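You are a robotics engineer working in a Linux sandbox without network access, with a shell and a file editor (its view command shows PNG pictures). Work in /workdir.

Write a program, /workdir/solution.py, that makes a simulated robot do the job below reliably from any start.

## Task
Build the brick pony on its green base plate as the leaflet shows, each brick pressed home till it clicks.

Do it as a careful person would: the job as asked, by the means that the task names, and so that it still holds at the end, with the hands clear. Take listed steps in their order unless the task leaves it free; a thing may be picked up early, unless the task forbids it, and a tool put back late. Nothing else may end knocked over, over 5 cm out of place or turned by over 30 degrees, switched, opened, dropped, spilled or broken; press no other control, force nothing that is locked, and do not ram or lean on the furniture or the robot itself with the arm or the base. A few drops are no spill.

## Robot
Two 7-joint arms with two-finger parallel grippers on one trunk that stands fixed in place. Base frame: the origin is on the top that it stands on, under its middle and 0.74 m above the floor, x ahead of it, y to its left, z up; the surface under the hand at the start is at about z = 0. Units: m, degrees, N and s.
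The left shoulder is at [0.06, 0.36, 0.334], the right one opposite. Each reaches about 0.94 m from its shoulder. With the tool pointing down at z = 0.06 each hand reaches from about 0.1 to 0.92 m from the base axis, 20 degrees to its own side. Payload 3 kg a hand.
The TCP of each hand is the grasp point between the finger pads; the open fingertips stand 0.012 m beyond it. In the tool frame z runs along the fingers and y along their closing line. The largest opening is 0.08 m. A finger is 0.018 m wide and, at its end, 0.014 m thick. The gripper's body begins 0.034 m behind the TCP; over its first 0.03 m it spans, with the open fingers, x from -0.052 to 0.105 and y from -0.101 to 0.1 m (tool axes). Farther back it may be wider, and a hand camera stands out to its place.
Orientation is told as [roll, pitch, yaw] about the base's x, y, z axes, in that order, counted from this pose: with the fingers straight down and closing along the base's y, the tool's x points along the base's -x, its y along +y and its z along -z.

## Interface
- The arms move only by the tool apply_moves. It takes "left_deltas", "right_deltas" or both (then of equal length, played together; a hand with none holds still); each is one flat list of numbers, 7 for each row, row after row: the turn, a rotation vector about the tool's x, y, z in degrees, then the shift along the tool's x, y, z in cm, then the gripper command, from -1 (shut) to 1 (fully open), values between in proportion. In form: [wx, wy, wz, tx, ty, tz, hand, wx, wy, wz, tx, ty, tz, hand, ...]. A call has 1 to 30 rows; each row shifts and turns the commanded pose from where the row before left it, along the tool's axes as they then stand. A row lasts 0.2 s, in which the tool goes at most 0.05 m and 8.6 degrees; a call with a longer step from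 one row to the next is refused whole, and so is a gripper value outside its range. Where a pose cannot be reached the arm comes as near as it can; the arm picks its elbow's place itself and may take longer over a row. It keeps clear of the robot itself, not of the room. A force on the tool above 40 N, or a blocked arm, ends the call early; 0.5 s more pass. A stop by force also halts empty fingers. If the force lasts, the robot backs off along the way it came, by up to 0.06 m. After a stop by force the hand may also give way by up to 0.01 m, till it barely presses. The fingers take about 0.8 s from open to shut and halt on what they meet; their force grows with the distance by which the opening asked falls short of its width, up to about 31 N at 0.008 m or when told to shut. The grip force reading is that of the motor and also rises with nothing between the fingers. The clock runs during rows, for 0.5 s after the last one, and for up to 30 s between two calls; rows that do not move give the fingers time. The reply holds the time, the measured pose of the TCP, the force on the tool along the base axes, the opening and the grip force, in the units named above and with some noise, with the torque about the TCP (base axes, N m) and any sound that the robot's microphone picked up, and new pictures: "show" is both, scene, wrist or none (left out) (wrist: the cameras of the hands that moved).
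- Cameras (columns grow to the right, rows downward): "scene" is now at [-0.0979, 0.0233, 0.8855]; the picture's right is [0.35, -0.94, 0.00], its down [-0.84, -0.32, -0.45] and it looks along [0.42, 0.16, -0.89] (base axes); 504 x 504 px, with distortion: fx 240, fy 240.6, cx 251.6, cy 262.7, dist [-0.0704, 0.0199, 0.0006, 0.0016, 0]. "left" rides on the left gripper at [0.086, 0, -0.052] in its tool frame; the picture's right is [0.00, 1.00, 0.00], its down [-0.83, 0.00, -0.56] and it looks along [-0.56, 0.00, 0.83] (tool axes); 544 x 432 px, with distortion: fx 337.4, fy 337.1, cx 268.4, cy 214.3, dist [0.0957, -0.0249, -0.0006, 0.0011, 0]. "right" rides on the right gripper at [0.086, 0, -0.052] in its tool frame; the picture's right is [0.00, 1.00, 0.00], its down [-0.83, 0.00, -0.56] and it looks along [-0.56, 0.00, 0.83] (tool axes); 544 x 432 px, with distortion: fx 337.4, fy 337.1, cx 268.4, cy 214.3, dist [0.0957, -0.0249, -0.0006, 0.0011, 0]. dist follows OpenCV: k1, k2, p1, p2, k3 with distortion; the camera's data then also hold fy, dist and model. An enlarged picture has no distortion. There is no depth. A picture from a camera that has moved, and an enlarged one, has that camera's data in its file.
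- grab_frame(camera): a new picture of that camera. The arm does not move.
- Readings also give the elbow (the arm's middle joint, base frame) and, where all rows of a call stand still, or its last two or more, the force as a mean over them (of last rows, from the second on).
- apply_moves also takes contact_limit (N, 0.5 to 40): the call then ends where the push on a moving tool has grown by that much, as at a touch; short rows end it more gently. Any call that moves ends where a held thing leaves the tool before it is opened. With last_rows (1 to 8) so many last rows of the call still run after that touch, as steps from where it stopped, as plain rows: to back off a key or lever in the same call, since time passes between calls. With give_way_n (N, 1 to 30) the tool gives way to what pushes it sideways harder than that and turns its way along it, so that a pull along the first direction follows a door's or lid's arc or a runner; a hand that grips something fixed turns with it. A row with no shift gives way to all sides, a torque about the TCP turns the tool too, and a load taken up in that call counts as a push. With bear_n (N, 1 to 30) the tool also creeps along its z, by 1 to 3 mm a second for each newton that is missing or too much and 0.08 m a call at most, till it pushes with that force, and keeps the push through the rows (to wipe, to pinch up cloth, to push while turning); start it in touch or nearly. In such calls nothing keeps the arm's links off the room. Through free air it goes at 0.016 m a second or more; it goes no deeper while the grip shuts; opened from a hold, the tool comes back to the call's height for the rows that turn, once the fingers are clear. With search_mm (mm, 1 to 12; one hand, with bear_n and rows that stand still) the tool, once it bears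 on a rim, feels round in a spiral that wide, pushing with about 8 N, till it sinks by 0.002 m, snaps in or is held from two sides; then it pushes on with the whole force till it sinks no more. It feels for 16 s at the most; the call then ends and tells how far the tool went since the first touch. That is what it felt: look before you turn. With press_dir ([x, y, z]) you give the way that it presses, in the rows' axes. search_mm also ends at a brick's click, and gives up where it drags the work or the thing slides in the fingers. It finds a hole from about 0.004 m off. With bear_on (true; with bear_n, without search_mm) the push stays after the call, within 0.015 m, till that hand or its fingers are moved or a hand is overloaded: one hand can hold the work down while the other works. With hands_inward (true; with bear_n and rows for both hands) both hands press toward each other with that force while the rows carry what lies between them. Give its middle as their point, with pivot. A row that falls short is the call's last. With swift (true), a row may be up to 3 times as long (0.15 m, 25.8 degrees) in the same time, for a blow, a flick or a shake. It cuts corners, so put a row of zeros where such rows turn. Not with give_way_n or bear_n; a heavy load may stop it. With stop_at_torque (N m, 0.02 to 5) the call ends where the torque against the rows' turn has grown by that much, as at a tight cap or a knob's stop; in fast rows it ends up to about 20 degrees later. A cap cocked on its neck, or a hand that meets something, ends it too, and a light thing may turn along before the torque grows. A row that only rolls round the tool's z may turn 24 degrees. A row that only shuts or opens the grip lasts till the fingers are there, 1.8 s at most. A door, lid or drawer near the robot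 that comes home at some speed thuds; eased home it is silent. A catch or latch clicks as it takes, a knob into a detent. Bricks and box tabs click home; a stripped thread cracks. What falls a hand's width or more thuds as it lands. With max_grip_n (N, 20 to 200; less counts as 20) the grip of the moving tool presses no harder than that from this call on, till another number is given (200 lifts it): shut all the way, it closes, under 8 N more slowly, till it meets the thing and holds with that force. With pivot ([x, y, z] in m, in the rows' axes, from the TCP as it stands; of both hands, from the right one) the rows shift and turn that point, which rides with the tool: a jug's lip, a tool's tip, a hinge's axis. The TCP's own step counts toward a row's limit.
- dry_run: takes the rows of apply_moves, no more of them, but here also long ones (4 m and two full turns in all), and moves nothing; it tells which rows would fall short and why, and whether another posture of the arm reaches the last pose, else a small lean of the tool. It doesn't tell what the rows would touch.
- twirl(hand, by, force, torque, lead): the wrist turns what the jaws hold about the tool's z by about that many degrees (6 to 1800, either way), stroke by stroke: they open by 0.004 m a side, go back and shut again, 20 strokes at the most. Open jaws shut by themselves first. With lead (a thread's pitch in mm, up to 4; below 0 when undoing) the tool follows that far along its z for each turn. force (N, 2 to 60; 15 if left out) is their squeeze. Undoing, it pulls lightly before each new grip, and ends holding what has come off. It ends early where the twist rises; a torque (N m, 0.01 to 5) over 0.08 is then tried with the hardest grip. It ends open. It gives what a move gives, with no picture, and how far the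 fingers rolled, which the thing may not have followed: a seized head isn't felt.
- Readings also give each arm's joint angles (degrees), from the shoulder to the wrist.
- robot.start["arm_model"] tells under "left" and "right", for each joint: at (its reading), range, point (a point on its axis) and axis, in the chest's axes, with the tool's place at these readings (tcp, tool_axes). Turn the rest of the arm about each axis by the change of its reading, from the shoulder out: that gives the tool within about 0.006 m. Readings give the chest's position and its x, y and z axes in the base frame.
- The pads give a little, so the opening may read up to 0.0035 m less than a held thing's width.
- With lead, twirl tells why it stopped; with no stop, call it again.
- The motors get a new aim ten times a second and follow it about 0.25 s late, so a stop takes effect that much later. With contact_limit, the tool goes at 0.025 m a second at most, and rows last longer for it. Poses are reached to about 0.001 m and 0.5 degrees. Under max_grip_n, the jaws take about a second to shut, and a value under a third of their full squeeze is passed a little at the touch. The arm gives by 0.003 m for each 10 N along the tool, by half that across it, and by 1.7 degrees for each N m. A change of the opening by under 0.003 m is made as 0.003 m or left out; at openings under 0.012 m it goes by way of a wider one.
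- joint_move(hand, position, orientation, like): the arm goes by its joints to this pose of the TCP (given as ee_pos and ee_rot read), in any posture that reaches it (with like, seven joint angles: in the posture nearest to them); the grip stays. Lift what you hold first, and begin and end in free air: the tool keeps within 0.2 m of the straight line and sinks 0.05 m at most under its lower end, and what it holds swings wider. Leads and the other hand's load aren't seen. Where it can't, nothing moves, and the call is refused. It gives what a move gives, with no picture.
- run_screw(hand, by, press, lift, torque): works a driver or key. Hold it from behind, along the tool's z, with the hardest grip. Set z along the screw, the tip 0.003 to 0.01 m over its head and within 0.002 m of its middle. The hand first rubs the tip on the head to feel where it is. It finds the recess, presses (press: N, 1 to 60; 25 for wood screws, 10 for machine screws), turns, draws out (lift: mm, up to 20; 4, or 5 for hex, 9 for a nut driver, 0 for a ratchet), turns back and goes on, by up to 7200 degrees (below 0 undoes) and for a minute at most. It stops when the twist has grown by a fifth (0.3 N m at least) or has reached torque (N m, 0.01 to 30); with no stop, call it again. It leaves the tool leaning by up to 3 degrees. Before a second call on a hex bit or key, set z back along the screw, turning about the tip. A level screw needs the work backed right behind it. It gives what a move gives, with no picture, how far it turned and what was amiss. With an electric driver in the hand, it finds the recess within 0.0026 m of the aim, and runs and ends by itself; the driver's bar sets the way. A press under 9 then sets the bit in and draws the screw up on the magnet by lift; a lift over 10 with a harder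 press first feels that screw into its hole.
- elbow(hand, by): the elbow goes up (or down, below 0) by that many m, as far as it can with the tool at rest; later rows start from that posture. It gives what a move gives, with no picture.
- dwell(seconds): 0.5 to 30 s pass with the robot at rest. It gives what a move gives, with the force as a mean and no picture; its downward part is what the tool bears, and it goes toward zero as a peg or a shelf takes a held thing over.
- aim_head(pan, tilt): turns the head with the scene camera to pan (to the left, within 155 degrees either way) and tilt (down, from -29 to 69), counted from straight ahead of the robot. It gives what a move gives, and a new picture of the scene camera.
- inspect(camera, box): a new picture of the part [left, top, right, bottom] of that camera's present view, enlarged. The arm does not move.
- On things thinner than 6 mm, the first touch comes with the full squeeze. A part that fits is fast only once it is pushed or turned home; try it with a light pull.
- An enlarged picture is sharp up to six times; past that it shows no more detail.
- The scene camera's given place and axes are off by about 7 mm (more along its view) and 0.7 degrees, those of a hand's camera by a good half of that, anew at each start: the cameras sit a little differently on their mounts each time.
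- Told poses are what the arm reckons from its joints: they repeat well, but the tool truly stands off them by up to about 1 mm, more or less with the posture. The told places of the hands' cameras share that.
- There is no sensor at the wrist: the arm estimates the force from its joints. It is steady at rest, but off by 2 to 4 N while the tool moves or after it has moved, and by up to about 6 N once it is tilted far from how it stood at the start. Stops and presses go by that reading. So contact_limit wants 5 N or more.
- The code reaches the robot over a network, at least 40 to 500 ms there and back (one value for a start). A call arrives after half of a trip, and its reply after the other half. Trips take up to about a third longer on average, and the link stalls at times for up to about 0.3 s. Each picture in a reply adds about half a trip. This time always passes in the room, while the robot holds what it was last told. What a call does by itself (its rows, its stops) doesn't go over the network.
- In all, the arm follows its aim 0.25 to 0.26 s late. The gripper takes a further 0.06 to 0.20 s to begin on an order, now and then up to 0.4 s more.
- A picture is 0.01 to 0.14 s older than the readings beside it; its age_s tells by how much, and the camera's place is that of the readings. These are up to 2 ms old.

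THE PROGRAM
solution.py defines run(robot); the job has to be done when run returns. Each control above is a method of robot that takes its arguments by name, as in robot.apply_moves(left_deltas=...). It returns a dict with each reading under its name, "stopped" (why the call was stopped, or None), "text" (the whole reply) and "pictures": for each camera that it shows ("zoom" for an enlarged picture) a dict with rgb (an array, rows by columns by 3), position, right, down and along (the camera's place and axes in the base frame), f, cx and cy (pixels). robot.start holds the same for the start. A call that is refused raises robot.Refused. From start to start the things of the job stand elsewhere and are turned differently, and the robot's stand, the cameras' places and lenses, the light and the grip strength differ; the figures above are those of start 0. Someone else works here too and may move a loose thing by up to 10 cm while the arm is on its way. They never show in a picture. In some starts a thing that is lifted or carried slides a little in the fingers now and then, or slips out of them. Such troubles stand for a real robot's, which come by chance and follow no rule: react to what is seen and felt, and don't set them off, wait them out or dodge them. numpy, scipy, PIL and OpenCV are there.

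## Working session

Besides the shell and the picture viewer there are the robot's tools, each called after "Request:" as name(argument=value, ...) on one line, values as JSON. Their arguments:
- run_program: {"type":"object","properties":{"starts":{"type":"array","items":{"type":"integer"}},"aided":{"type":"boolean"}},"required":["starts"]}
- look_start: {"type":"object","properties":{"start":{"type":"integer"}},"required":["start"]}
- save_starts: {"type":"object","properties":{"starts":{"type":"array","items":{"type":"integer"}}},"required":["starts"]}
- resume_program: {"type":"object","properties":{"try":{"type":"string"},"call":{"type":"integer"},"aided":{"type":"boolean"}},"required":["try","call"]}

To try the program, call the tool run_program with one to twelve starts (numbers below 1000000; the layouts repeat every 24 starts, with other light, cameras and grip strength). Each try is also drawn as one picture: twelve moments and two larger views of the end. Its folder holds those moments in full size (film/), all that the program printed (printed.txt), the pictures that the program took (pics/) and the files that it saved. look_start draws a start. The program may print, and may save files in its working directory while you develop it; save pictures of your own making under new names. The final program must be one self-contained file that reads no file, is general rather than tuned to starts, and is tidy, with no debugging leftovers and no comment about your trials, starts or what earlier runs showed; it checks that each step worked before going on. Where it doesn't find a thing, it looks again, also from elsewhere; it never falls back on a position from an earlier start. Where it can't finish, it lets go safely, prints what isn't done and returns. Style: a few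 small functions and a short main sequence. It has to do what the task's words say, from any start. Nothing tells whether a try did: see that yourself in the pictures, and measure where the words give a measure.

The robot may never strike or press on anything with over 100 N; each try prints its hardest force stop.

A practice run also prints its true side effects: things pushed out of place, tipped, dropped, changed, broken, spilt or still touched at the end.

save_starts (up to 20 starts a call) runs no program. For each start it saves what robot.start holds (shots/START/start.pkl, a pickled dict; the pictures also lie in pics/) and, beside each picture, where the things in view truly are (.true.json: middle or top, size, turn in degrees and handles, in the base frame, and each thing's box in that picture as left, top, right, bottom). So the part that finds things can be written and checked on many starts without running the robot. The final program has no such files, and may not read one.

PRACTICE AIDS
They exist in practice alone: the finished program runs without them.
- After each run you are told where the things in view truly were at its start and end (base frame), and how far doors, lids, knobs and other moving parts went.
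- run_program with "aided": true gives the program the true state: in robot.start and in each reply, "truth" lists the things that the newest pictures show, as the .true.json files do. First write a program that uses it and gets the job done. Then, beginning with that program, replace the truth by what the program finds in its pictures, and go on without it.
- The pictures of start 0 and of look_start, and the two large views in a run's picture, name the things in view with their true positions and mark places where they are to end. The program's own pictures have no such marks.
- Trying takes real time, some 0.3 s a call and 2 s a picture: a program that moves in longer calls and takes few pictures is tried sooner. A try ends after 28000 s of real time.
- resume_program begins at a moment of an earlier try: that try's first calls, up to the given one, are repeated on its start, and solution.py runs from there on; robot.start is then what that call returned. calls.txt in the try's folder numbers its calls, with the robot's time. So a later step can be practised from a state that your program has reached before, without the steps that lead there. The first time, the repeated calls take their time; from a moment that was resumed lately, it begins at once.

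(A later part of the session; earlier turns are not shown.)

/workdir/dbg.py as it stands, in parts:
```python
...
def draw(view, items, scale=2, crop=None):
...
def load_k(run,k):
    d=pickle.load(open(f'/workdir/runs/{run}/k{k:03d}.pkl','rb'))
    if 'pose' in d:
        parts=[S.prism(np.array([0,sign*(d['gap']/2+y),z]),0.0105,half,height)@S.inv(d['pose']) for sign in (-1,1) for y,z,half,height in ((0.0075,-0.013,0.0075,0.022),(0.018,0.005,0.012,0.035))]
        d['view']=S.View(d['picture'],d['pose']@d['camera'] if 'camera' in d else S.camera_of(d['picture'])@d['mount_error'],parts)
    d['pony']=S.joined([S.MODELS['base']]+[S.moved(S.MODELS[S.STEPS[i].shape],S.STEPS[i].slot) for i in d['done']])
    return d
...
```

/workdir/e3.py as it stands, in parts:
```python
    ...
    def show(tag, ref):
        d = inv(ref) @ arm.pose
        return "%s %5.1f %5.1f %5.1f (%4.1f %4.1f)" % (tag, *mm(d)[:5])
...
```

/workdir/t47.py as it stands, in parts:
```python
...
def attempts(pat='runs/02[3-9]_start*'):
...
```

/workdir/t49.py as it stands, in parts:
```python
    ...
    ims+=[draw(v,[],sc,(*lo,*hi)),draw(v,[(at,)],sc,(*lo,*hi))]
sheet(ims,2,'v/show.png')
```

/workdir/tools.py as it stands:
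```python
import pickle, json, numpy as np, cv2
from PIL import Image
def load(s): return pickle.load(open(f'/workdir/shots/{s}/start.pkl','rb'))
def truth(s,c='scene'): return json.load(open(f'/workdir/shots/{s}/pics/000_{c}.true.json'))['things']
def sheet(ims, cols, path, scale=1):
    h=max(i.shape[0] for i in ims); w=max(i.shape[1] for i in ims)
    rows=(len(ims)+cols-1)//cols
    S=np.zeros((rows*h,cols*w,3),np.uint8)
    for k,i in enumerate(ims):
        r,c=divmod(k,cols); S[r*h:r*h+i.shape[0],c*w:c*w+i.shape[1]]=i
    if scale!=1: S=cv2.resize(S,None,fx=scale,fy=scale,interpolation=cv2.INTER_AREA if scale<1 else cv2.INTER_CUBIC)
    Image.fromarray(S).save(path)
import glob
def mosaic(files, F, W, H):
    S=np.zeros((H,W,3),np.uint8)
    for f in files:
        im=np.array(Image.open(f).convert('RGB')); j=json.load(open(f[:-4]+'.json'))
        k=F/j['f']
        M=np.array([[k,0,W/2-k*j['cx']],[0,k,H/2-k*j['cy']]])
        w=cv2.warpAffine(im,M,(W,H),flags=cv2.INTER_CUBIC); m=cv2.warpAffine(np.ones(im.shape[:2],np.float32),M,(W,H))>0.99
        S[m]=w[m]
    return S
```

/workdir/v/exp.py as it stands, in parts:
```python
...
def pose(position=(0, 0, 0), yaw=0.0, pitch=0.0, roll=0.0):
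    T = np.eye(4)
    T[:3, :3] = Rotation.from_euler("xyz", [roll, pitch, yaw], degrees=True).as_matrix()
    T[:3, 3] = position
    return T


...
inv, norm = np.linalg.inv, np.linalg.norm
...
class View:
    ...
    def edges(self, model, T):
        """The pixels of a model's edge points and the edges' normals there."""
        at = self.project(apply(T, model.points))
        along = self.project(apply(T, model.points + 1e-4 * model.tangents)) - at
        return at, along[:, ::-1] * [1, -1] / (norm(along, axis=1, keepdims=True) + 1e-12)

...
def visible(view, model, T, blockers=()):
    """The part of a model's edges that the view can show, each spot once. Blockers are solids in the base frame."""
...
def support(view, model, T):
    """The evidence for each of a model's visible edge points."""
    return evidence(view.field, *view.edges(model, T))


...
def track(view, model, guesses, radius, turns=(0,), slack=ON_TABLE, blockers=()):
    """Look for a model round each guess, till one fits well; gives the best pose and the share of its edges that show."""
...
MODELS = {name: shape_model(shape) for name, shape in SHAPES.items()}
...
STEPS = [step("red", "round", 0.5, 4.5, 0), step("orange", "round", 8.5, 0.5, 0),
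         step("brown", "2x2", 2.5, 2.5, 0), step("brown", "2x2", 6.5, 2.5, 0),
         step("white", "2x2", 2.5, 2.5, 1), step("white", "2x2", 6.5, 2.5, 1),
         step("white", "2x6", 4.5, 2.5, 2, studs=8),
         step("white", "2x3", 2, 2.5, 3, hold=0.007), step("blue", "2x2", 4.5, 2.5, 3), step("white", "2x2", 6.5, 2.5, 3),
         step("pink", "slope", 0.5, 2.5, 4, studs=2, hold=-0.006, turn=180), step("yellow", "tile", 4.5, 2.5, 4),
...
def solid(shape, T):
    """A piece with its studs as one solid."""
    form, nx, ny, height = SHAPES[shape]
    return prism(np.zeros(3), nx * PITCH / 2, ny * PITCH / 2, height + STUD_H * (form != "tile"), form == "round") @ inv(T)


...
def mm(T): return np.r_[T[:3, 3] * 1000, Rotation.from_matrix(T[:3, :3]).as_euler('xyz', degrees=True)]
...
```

```bash
cd /workdir && export OMP_NUM_THREADS=1 && grep -A16 "=== step 3 " runs/026_start39/printed.txt | cut -c1-130 | tail -17; cat > t51.py <<'E'
from dbg import *
import sys
np.set_printoptions(precision=2,suppress=True)
run=sys.argv[1]; ims=[]
for k in map(int,sys.argv[2:]):
    d=load_k(run,k); v=d['view']; m=S.MODELS[d['load'][0]]; T0=d['pose']@d['load'][1]
    T,s=S.track(v,m,[d['pose']@S.pose((0,0,-0.002*i))@d['load'][1] for i in (0,1,-1,2)],0.003,(0,),S.IN_HAND)
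    print(k,S.mm(d['load'][1]),S.mm(S.inv(d['pose'])@T),'%.2f'%s)
    ims.append(draw(v,[(v.edges(S.visible(v,m,T0),T0)[0],)],2,(130,200,410,432)))
sheet(ims,3,'v/show.png')
E
python t51.py 026_start39 30 31 32
```

```text
[27 407] === step 3 brown 2x2
[28 407] pick brown 2x2 0 right [517.33 117.6   18.     0.    -0.    80.88] hold [ 0.  0. 18.  0.  0.  0.]
[29 416] piece [ 0.8  -2.28 -0.   -0.    0.    0.15] 0.88
[29 416] colours {'white': 0.0, 'blue': 0.0, 'brown': 0.94}
[29 422] grip 0.0308 [ 0.39 -0.03  0.1   0.    0.2  -0.13] [-0.81 -1.66  0.71]
[30 430] held [ 0.51 -0.2   0.23 -0.05  0.15  0.02] 0.78
[30 430] plate [ 0.42  0.05  0.55 -0.24  0.18  0.04] 0.86 near [-0.03  0.01 -0.01] 0.85
[31 433] plate [ 0.09  0.25  0.31 -0.32  0.15 -0.07] 0.80 near [-0.1   0.   -0.04] 0.75
[31 435]   miss 1 [ 0.05 -0.34 -0.6 ] 0.12 [-0.25 -0.19] [-1.3 -0.1  1.8]
[31 436]   push [ 0.35  0.19  5.9  -0.25 -0.19 -0.12] [-2.9 -2.3 10.2]
[31 438]   push [ 0.46  0.39  4.2  -0.25 -0.29 -0.12] [-0.9 -3.2 11. ]
[31 439] told ['heard: click']
[31 439]   push [ 0.56  0.48  3.2  -0.15 -0.19 -0.12] [-0.9 -4.7 15.1]
[31 440]   push [ 1.24  0.82  3.11  0.05 -0.29 -0.12] [-0.9 -3.  17.3]
[31 441]   push [ 1.27  0.82  3.01  0.05 -0.39 -0.12] [-1.9 -4.6 18.6]
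[31 443]   push [ 1.53  0.84  2.71  0.05 -0.49 -0.12] [-0.5 -2.4 17.8]
[31 444]   push [ 1.95  1.01  2.21  0.05 -0.59 -0.12] [-4.4 -7.6 28.7]
30 [ -0.39   0.   -18.1    0.     0.     0.  ] [  0.08  -0.22 -17.87  -0.05   0.15   0.02] 0.78
31 [  0.08  -0.22 -17.87  -0.05   0.15   0.02] [ -0.    -0.28 -21.08  -0.13   0.09   0.17] 0.77
32 [  0.08  -0.22 -17.87  -0.05   0.15   0.02] [ -0.48  -0.22 -19.94  -0.07   0.22  -0.02] 0.75
```

View /workdir/v/show.png

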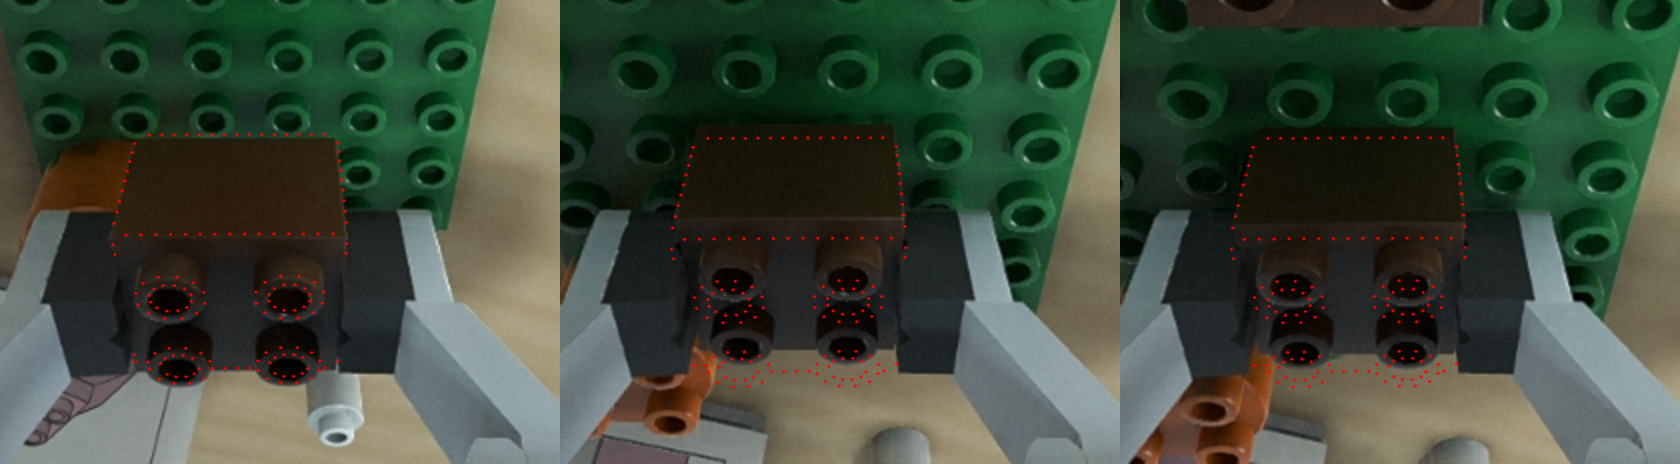

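```bash
cd /workdir && export OMP_NUM_THREADS=1 && cat > t52.py <<'E'
from dbg import *
from t47 import attempts
import sys
np.set_printoptions(precision=2,suppress=True,linewidth=200)
A=[x for x in attempts('runs/02[36]_start*')][int(sys.argv[1])::2]; n=0
for x in A:
    d=load_k(x['run'],x['k']); v=d['view']; m=S.MODELS[d['load'][0]]; T0=d['pose']@d['load'][1]
    bl=d['pony'].solids@S.inv(d['plate'])
    bl=[S.solid(S.STEPS[i].shape,d['plate']@S.STEPS[i].slot) for i in d['done'][-3:]]
    old=S.support(v,S.visible(v,m,T0,bl),T0).mean()
    T,s=S.track(v,m,[d['pose']@S.pose((0,0,-0.002*i))@d['load'][1] for i in (0,1,-1,2)],0.003,(0,),S.IN_HAND,bl)
    diff=(S.inv(d['pose'])@T-d['load'][1])[:3,3]*1000 if T is not None else np.zeros(3); n+=1
    if s-old>0.07 or abs(diff).max()>0.7: print(x['run'][2:],x['step'],'k',x['k'],'n',x['n'],'hs %.2f old %.2f new %.2f'%(x['hs'],old,s),diff,'end %.1f'%x['push'][-1][2],flush=True)
print(n)
E
(python t52.py 0 > a.txt 2>&1 &); python t52.py 1 > b.txt 2>&1; sleep 8; sort a.txt b.txt
```

```text
185
185
3_start25 17 k 145 n 2 hs 0.76 old 0.77 new 0.79 [ 0.88  0.09 -0.66] end 4.4
3_start25 17 k 146 n 3 hs 0.76 old 0.77 new 0.77 [ 0.73  0.1  -0.51] end 0.0
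3_start25 18 k 150 n 0 hs 0.61 old 0.59 new 0.60 [ 0.71 -0.12 -0.42] end 0.6
3_start28 19 k 124 n 0 hs 0.58 old 0.57 new 0.66 [-2.43 -0.19  1.42] end 2.9
3_start28 19 k 125 n 1 hs 0.58 old 0.56 new 0.62 [-2.44 -0.16  1.45] end 2.9
3_start28 19 k 126 n 2 hs 0.58 old 0.58 new 0.68 [-2.57 -0.26  1.59] end 2.8
3_start28 19 k 127 n 3 hs 0.58 old 0.55 new 0.60 [-2.55 -0.11  1.58] end 2.8
3_start28 19 k 128 n 4 hs 0.58 old 0.55 new 0.58 [-2.34 -0.17  1.46] end 2.7
3_start28 19 k 129 n 5 hs 0.58 old 0.58 new 0.62 [-2.4  -0.15  1.51] end 2.7
3_start28 19 k 130 n 6 hs 0.58 old 0.50 new 0.58 [-2.34 -0.15  1.48] end 2.4
3_start28 19 k 137 n 0 hs 0.65 old 0.59 new 0.71 [ 2.8   0.12 -1.68] end 0.3
3_start29 15 k 119 n 0 hs 0.79 old 0.73 new 0.74 [ 0.8   0.04 -0.5 ] end -0.1
3_start31 16 k 117 n 0 hs 0.84 old 0.73 new 0.77 [-0.78 -0.19  0.55] end -0.7
3_start31 18 k 127 n 0 hs 0.63 old 0.63 new 0.65 [-0.72 -0.12  0.38] end 3.6
3_start31 18 k 128 n 1 hs 0.63 old 0.66 new 0.66 [ 1.07 -0.01 -1.  ] end 4.0
3_start31 3 k 51 n 0 hs 0.73 old 0.71 new 0.72 [-0.73 -0.02  0.45] end 0.0
3_start32 11 k 72 n 0 hs 0.77 old 0.80 new 0.74 [-0.79  0.03  0.49] end -0.2
3_start32 14 k 100 n 1 hs 0.86 old 0.82 new 0.88 [-0.72  0.    0.57] end 3.5
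3_start32 19 k 129 n 0 hs 0.55 old 0.48 new 0.54 [ 1.59 -0.   -0.92] end -0.1
6_start35 11 k 67 n 0 hs 0.83 old 0.76 new 0.75 [-0.84 -0.16  0.46] end -0.4
6_start36 10 k 73 n 1 hs 0.86 old 0.82 new 0.87 [ 0.79  0.1  -0.61] end -0.2
6_start39 3 k 31 n 0 hs 0.78 old 0.08 new 0.77 [-0.08 -0.06 -3.21] end 2.2
6_start39 3 k 32 n 1 hs 0.78 old 0.01 new 0.75 [-0.56 -0.   -2.07] end 2.0
6_start42 15 k 103 n 0 hs 0.80 old 0.77 new 0.77 [ 0.89 -0.05 -0.59] end 0.1
6_start45 11 k 102 n 1 hs 0.87 old 0.88 new 0.87 [ 0.8  -0.   -0.54] end 4.2
6_start45 11 k 103 n 2 hs 0.87 old 0.88 new 0.85 [ 0.73  0.02 -0.41] end -0.0
6_start48 11 k 116 n 0 hs 0.76 old 0.65 new 0.73 [ 0.06  0.03 -0.41] end -0.3
6_start48 6 k 90 n 1 hs 0.81 old 0.62 new 0.81 [ 0.37  0.   -0.12] end 0.3
```

```bash
cd /workdir && cat > t53.py <<'E'
from t47 import *
A=attempts('runs/02[36]_start*')
X=np.array([np.r_[x['rest'],x['push'][0][6:]+x['rest']] for x in A if x['push'][0][8]<2.5])
print(len(X),'rest',X[:,:3].mean(0),X[:,:3].std(0),'first',X[:,3:].mean(0),X[:,3:].std(0),'diff',(X[:,3:]-X[:,:3]).std(0),'half',(X[:,3:]-0.6*X[:,:3]).std(0))
for lo,hi in ((2,5),(5,8),(8,12),(12,16),(16,30)):
    L=np.array([p[6:8] for x in A for p in x['push'] if lo<p[8]<=hi and p[2]<3.5]); print(lo,hi,len(L),np.percentile(abs(L).max(1),(50,80,95,100)))
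E
python t53.py
```

```text
124 rest [-0.28 -0.25  0.5 ] [1.01 0.97 1.01] first [-0.21 -0.33  2.06] [1.14 1.17 1.25] diff [0.82 0.88 0.78] half [0.83 0.89 0.86]
2 5 411 [1.1 1.7 2.4 3.8]
5 8 292 [1.8 2.3 3.  4.2]
8 12 525 [2.4 3.  3.6 5. ]
12 16 117 [2.9 3.6 4.5 6.2]
16 30 88 [4.35 5.42 7.   7.9 ]
```

```bash
cd /workdir && grep -B7 -A5 "^\[92 1031\] told" runs/026_start48/printed.txt | cut -c1-150; echo; grep -B5 -A8 "TROUBLE" runs/026_start39/printed.txt | cut -c1-150; echo; grep -B5 -A4 "^\[99 1048\] told" runs/026_start42/printed.txt | cut -c1-150; echo;  grep -B5 -A3 "^\[31 379\] told" runs/026_start41/printed.txt | cut -c1-150; echo; sed -n '/^\[27 405\] told/,/^\[6[0-9] /p' runs/026_start48/printed.txt | grep -vE "elbow|push" | cut -c1-150 | head -50
```

```text
[90 977] === step 7 white 2x3
[91 977] pick white 2x3 0 right [300.34 277.88  18.    -0.    15.   -51.93] hold [  0.   0.  18.   0.  15. 180.]
[91 994] elbow 0.035 [-32.2 -46.7 -34.6] [-57.6 -38.9 -14.7] [-75.14 -37.34   0.01] [-0.02 -0.32  0.1 ] 1.5
[92 1012] piece [ 0.2  -1.39  0.    0.   -0.    0.07] 0.87
[92 1012] colours {'white': 0.24}
[92 1018] grip 0.0308 [-0.05  0.19 -0.22  0.09 -0.3   0.05] [ 0.27  2.75 -0.67]
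[92 1019] set down [ 239.94 -100.08   17.8     0.     15.     55.34] piece [ 240.   -100.      0.      0.      0.   -124.66]
[92 1031] told ['stopped in row 7 (right hand): the force on the tool passed its limit at 40 N (the readings are from after the stop); the commanded p
[93 1037] missing {('white', '2x3'): 1}
[93 1037]   found white 2x3 0 [236.6  -98.77   0.    -0.    -0.    55.67] 94
[94 1050]   confirmed [('white', '2x3', 0, 93)]
[94 1050] === step 7 white 2x3
[95 1050] pick white 2x3 0 right [240.76 -92.5   18.    -0.     0.    55.7 ] hold [ 7.  0. 18.  0.  0.  0.]

[78 1018] === step 14 white 1x2
[79 1018] pick white 1x2 0 right [403.8  130.45  18.     0.    -0.    60.09] hold [ 0.  0. 18.  0.  0.  0.]
[80 1027] piece [ 2.08 -1.88  0.   -0.   -0.    0.32] 0.88
[80 1027] colours {'white': 0.23}
[80 1033] grip 0.0 [-0.28  0.26  0.3   0.   -0.2  -0.2 ] [-0.78 -0.98 -0.01]
[80 1033] TROUBLE the fingers missed the white piece
[82 1042] missing {('white', '1x2'): 1}
[82 1042]   found white 1x2 0 [490.88 107.25  -0.    -0.    -0.    62.74] 43
[83 1050]   confirmed [('white', '1x2', 0, 47)]
[84 1056] plate seen [383.33 -34.78   0.79  -0.22   0.05  21.46] 0.7820747274779464 0.569783822500163
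[84 1056] === step 14 white 1x2
[85 1056] pick white 1x2 0 right [ 490.75  107.67   18.      0.      0.   -117.27] hold [  0.   0.  18.   0.   0. 180.]
[85 1080] elbow 0.011 [22.7 40.5 26. ] [32.9 37.9 15.1] [47.35 36.81  0.  ] [0.09 0.05 0.  ] 1.4
[86 1080] piece [ 0.48  0.66  0.    0.   -0.   -0.25] 0.83

[99 1031] piece [-1.52 -1.6   0.   -0.   -0.   -0.51] 0.91
[99 1031] colours {'white': 0.0, 'pink': 0.94}
[99 1036] grip 0.0312 [-0.13 -0.16  0.57  0.16  0.   -0.04] [ 1.42 -1.82  0.18]
[99 1038] set down [ 318.93   -1.58   19.8     0.     56.   -124.14] piece [321.4    2.06   0.     0.     0.    55.86]
[99 1045] elbow 0.024 [38.4 45.7 37.9] [52.4 39.9 22.5] [ 92.64  38.56 -19.18] [-0.1  -0.14  0.03] 1.2
[99 1048] told ["stopped in row 5 (left hand): the force on the tool changed by as much as was asked; the commanded pose now lies on the row's line, a
[99 1050] === step 15 pink slope
[100 1050] pick pink slope 0 left [318.03  -2.9   18.     0.     0.    55.86] hold [-6.  0. 18.  0.  0.  0.]
[101 1060] piece [ 6.96 -0.09  0.    0.    0.   -0.03] 0.86
[101 1060] colours {'white': 0.0, 'pink': 0.94}

[29 368] grip 0.0308 [ 0.82 -0.39  0.2  -0.3  -0.   -0.31] [ 0.25 -1.03 -0.48]
[30 373] held [ 1.48 -0.01 -1.11  0.17  0.08 -0.4 ] 0.80
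[30 373] plate [-0.44  0.44 -0.45 -0.06  0.41 -0.1 ] 0.86 near [-0.03  0.    0.02] 0.86
[31 376] plate [ 0.08  0.2  -0.68 -0.09  0.36  0.02] 0.84 near [-0.11 -0.04 -0.01] 0.80
[31 378]   miss 2 [0.   0.4  0.43] -0.13 [-0.24  0.13] [ 0.7 -0.7  0.1]
[31 379] told ['stopped in row 2 (right hand): the force on the tool passed its limit at 40 N (the readings are from after the stop); the commanded po
[31 379]   push [-0.21 -0.13  4.37 -0.24  0.13  0.12] [ 0.5 -0.8  0. ]
[32 381] plate [-0.08 -0.15 -0.53 -0.11  0.39 -0.07] 0.84 near [-0.07 -0.03 -0.  ] 0.81
[32 381]   miss 0 [-0.15  0.01 -0.49] -0.09 [-0.22  0.12] [ 0.7 -1.2 -1.6]

[27 405] told ['stopped in row 8 (left hand): the held thing left the tool; the commanded pose is now the measured one']
[27 405] TROUBLE the piece has slipped out of the fingers
[29 416] missing {('orange', 'round'): 1}
[29 416]   found orange round 1 [ 380.59   58.84   23.3  -180.     -0.   -106.86] 22
[31 437]   confirmed []
[32 442] missing {('orange', 'round'): 1}
[33 450] plate seen [259.11  34.09   0.22   0.34   0.04  -2.99] 0.8582625744525529 0.7758187128221349
[39 490] fish orange round 6 848 [368.11  41.09   2.   398.11  68.09  32.  ] 1880
[39 490] pick orange round 0 left [383.11  54.59  14.     0.     0.   -90.  ] hold [ 0.  0. 12.  0.  0.  0.]
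[40 515] grip 0.0315 [-0.81 -0.31  0.2   0.2   0.3   0.  ] [ 1.72 -0.61  1.76]
[41 517] set down [399.19 120.    12.2    0.     0.    -0.22] piece [400.   120.     0.     0.     0.    -0.22]
[41 527] told ["stopped in row 7 (left hand): the force on the tool changed by as much as was asked; the commanded pose now lies on the row's line, as
[42 533] missing {('orange', 'round'): 1}
[42 533]   found orange round 1 [ 399.9   120.06   23.3   180.     -0.   -176.6 ] 37
[43 540]   confirmed [('orange', 'round', 1, 34)]
[43 540] === step 1 orange round
[44 540] pick orange round 1 right [393.1  119.93  15.42   0.   -28.    -1.69] hold [   6.5     3.75    7.88 -180.     28.   -150.  ]
[45 571] piece [-0.47 -0.29 -0.    0.    0.   -0.25] 0.70
[45 571] colours {'red': 0.01, 'orange': 0.8}
[45 576] grip 0.0308 [-0.12 -0.19 -0.18  0.27 -0.   -0.05] [ 1.62 -0.97 -0.85]
[45 577] set down [ 466.29 -145.5    25.67    0.     62.    -41.18] piece [ 472.38 -150.83   18.15   90.    -60.   -131.18]
[46 600] missing {('orange', 'round'): 1}
[46 600]   found orange round 5 [ 473.16 -152.83   15.52  -90.    -22.     49.22] 16
[47 607]   confirmed [('orange', 'round', 4, 17)]
[47 607] === step 1 orange round
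[48 607] pick orange round 4 right [ 464.5  -144.97   19.95   -0.     46.    138.08] hold [  2.81  -2.81  11.65   0.   -44.   135.  ]
[49 617] piece [0.4  0.47 0.   0.   0.   0.65] 0.52
[49 617] colours {'red': 0.0, 'orange': 0.84}
[49 622] grip 0.0308 [-0.25  0.02  0.25 -0.19 -0.3   0.19] [4.14 0.53 1.58]
[49 623] set down [ 460.8  -145.17   15.52    0.    -32.     98.82] piece [ 460.52 -143.38    3.23   -8.55   -8.45  -35.54]
[50 642] missing {('orange', 'round'): 1}
[50 642]   found orange round 0 [ 458.73 -138.25    0.     -0.     -0.     14.81] 55
[51 648]   confirmed [('orange', 'round', 0, 64)]
[51 648] === step 1 orange round
[52 648] pick orange round 0 right [ 459.12 -137.82   18.     -0.      0.     15.03] hold [ 0.  0. 18.  0.  0.  0.]
[53 654] piece [ 0.27  0.1   0.   -0.    0.   -0.19] 0.83
[53 654] colours {'red': 0.0, 'orange': 0.86}
[53 660] grip 0.0304 [-0.14  0.09  0.1   0.2  -0.2  -0.15] [2.47 0.05 1.64]
[54 665] held [-0.15 -0.04  0.72 -0.11  0.21  0.12] 0.75
[54 665] plate [-0.73 -0.76  0.52 -0.18  0.19  0.05] 0.86 near [-0.04 -0.   -0.03] 0.85
[55 667] plate [ 0.19  0.44  0.84 -0.07  0.26  0.05] 0.83 near [-0.04 -0.01 -0.02] 0.79
[55 669]   miss 1 [ 0.51 -0.3   0.28] -0.03 [-0.47  0.16] [-0.3  1.4  0.8]
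[55 673] told ['heard: click']
[55 674] seen 0 [-1.5 -0.9  7.9]
[55 677] === step 2 brown 2x2
[56 677] pick brown 2x2 0 left [278.05 458.51  18.    -0.    28.    47.55] hold [ 0.  0. 18.  0. 28.  0.]
[56 690] short [ 2.32  2.49  0.08 -0.3   0.2   0.1 ] [2.79 1.51 1.53] [-24. -52. -41. 145. -31.  81.  29.]
[57 702] piece [ 1.25  1.79  0.    0.    0.   -0.31] 0.85
[57 702] colours {'white': 0.0, 'blue': 0.0, 'brown': 0.86}
[57 707] grip 0.0312 [ 0.2   0.16 -0.23 -0.18  0.1  -0.04] [2.08 0.12 0.5 ]
```

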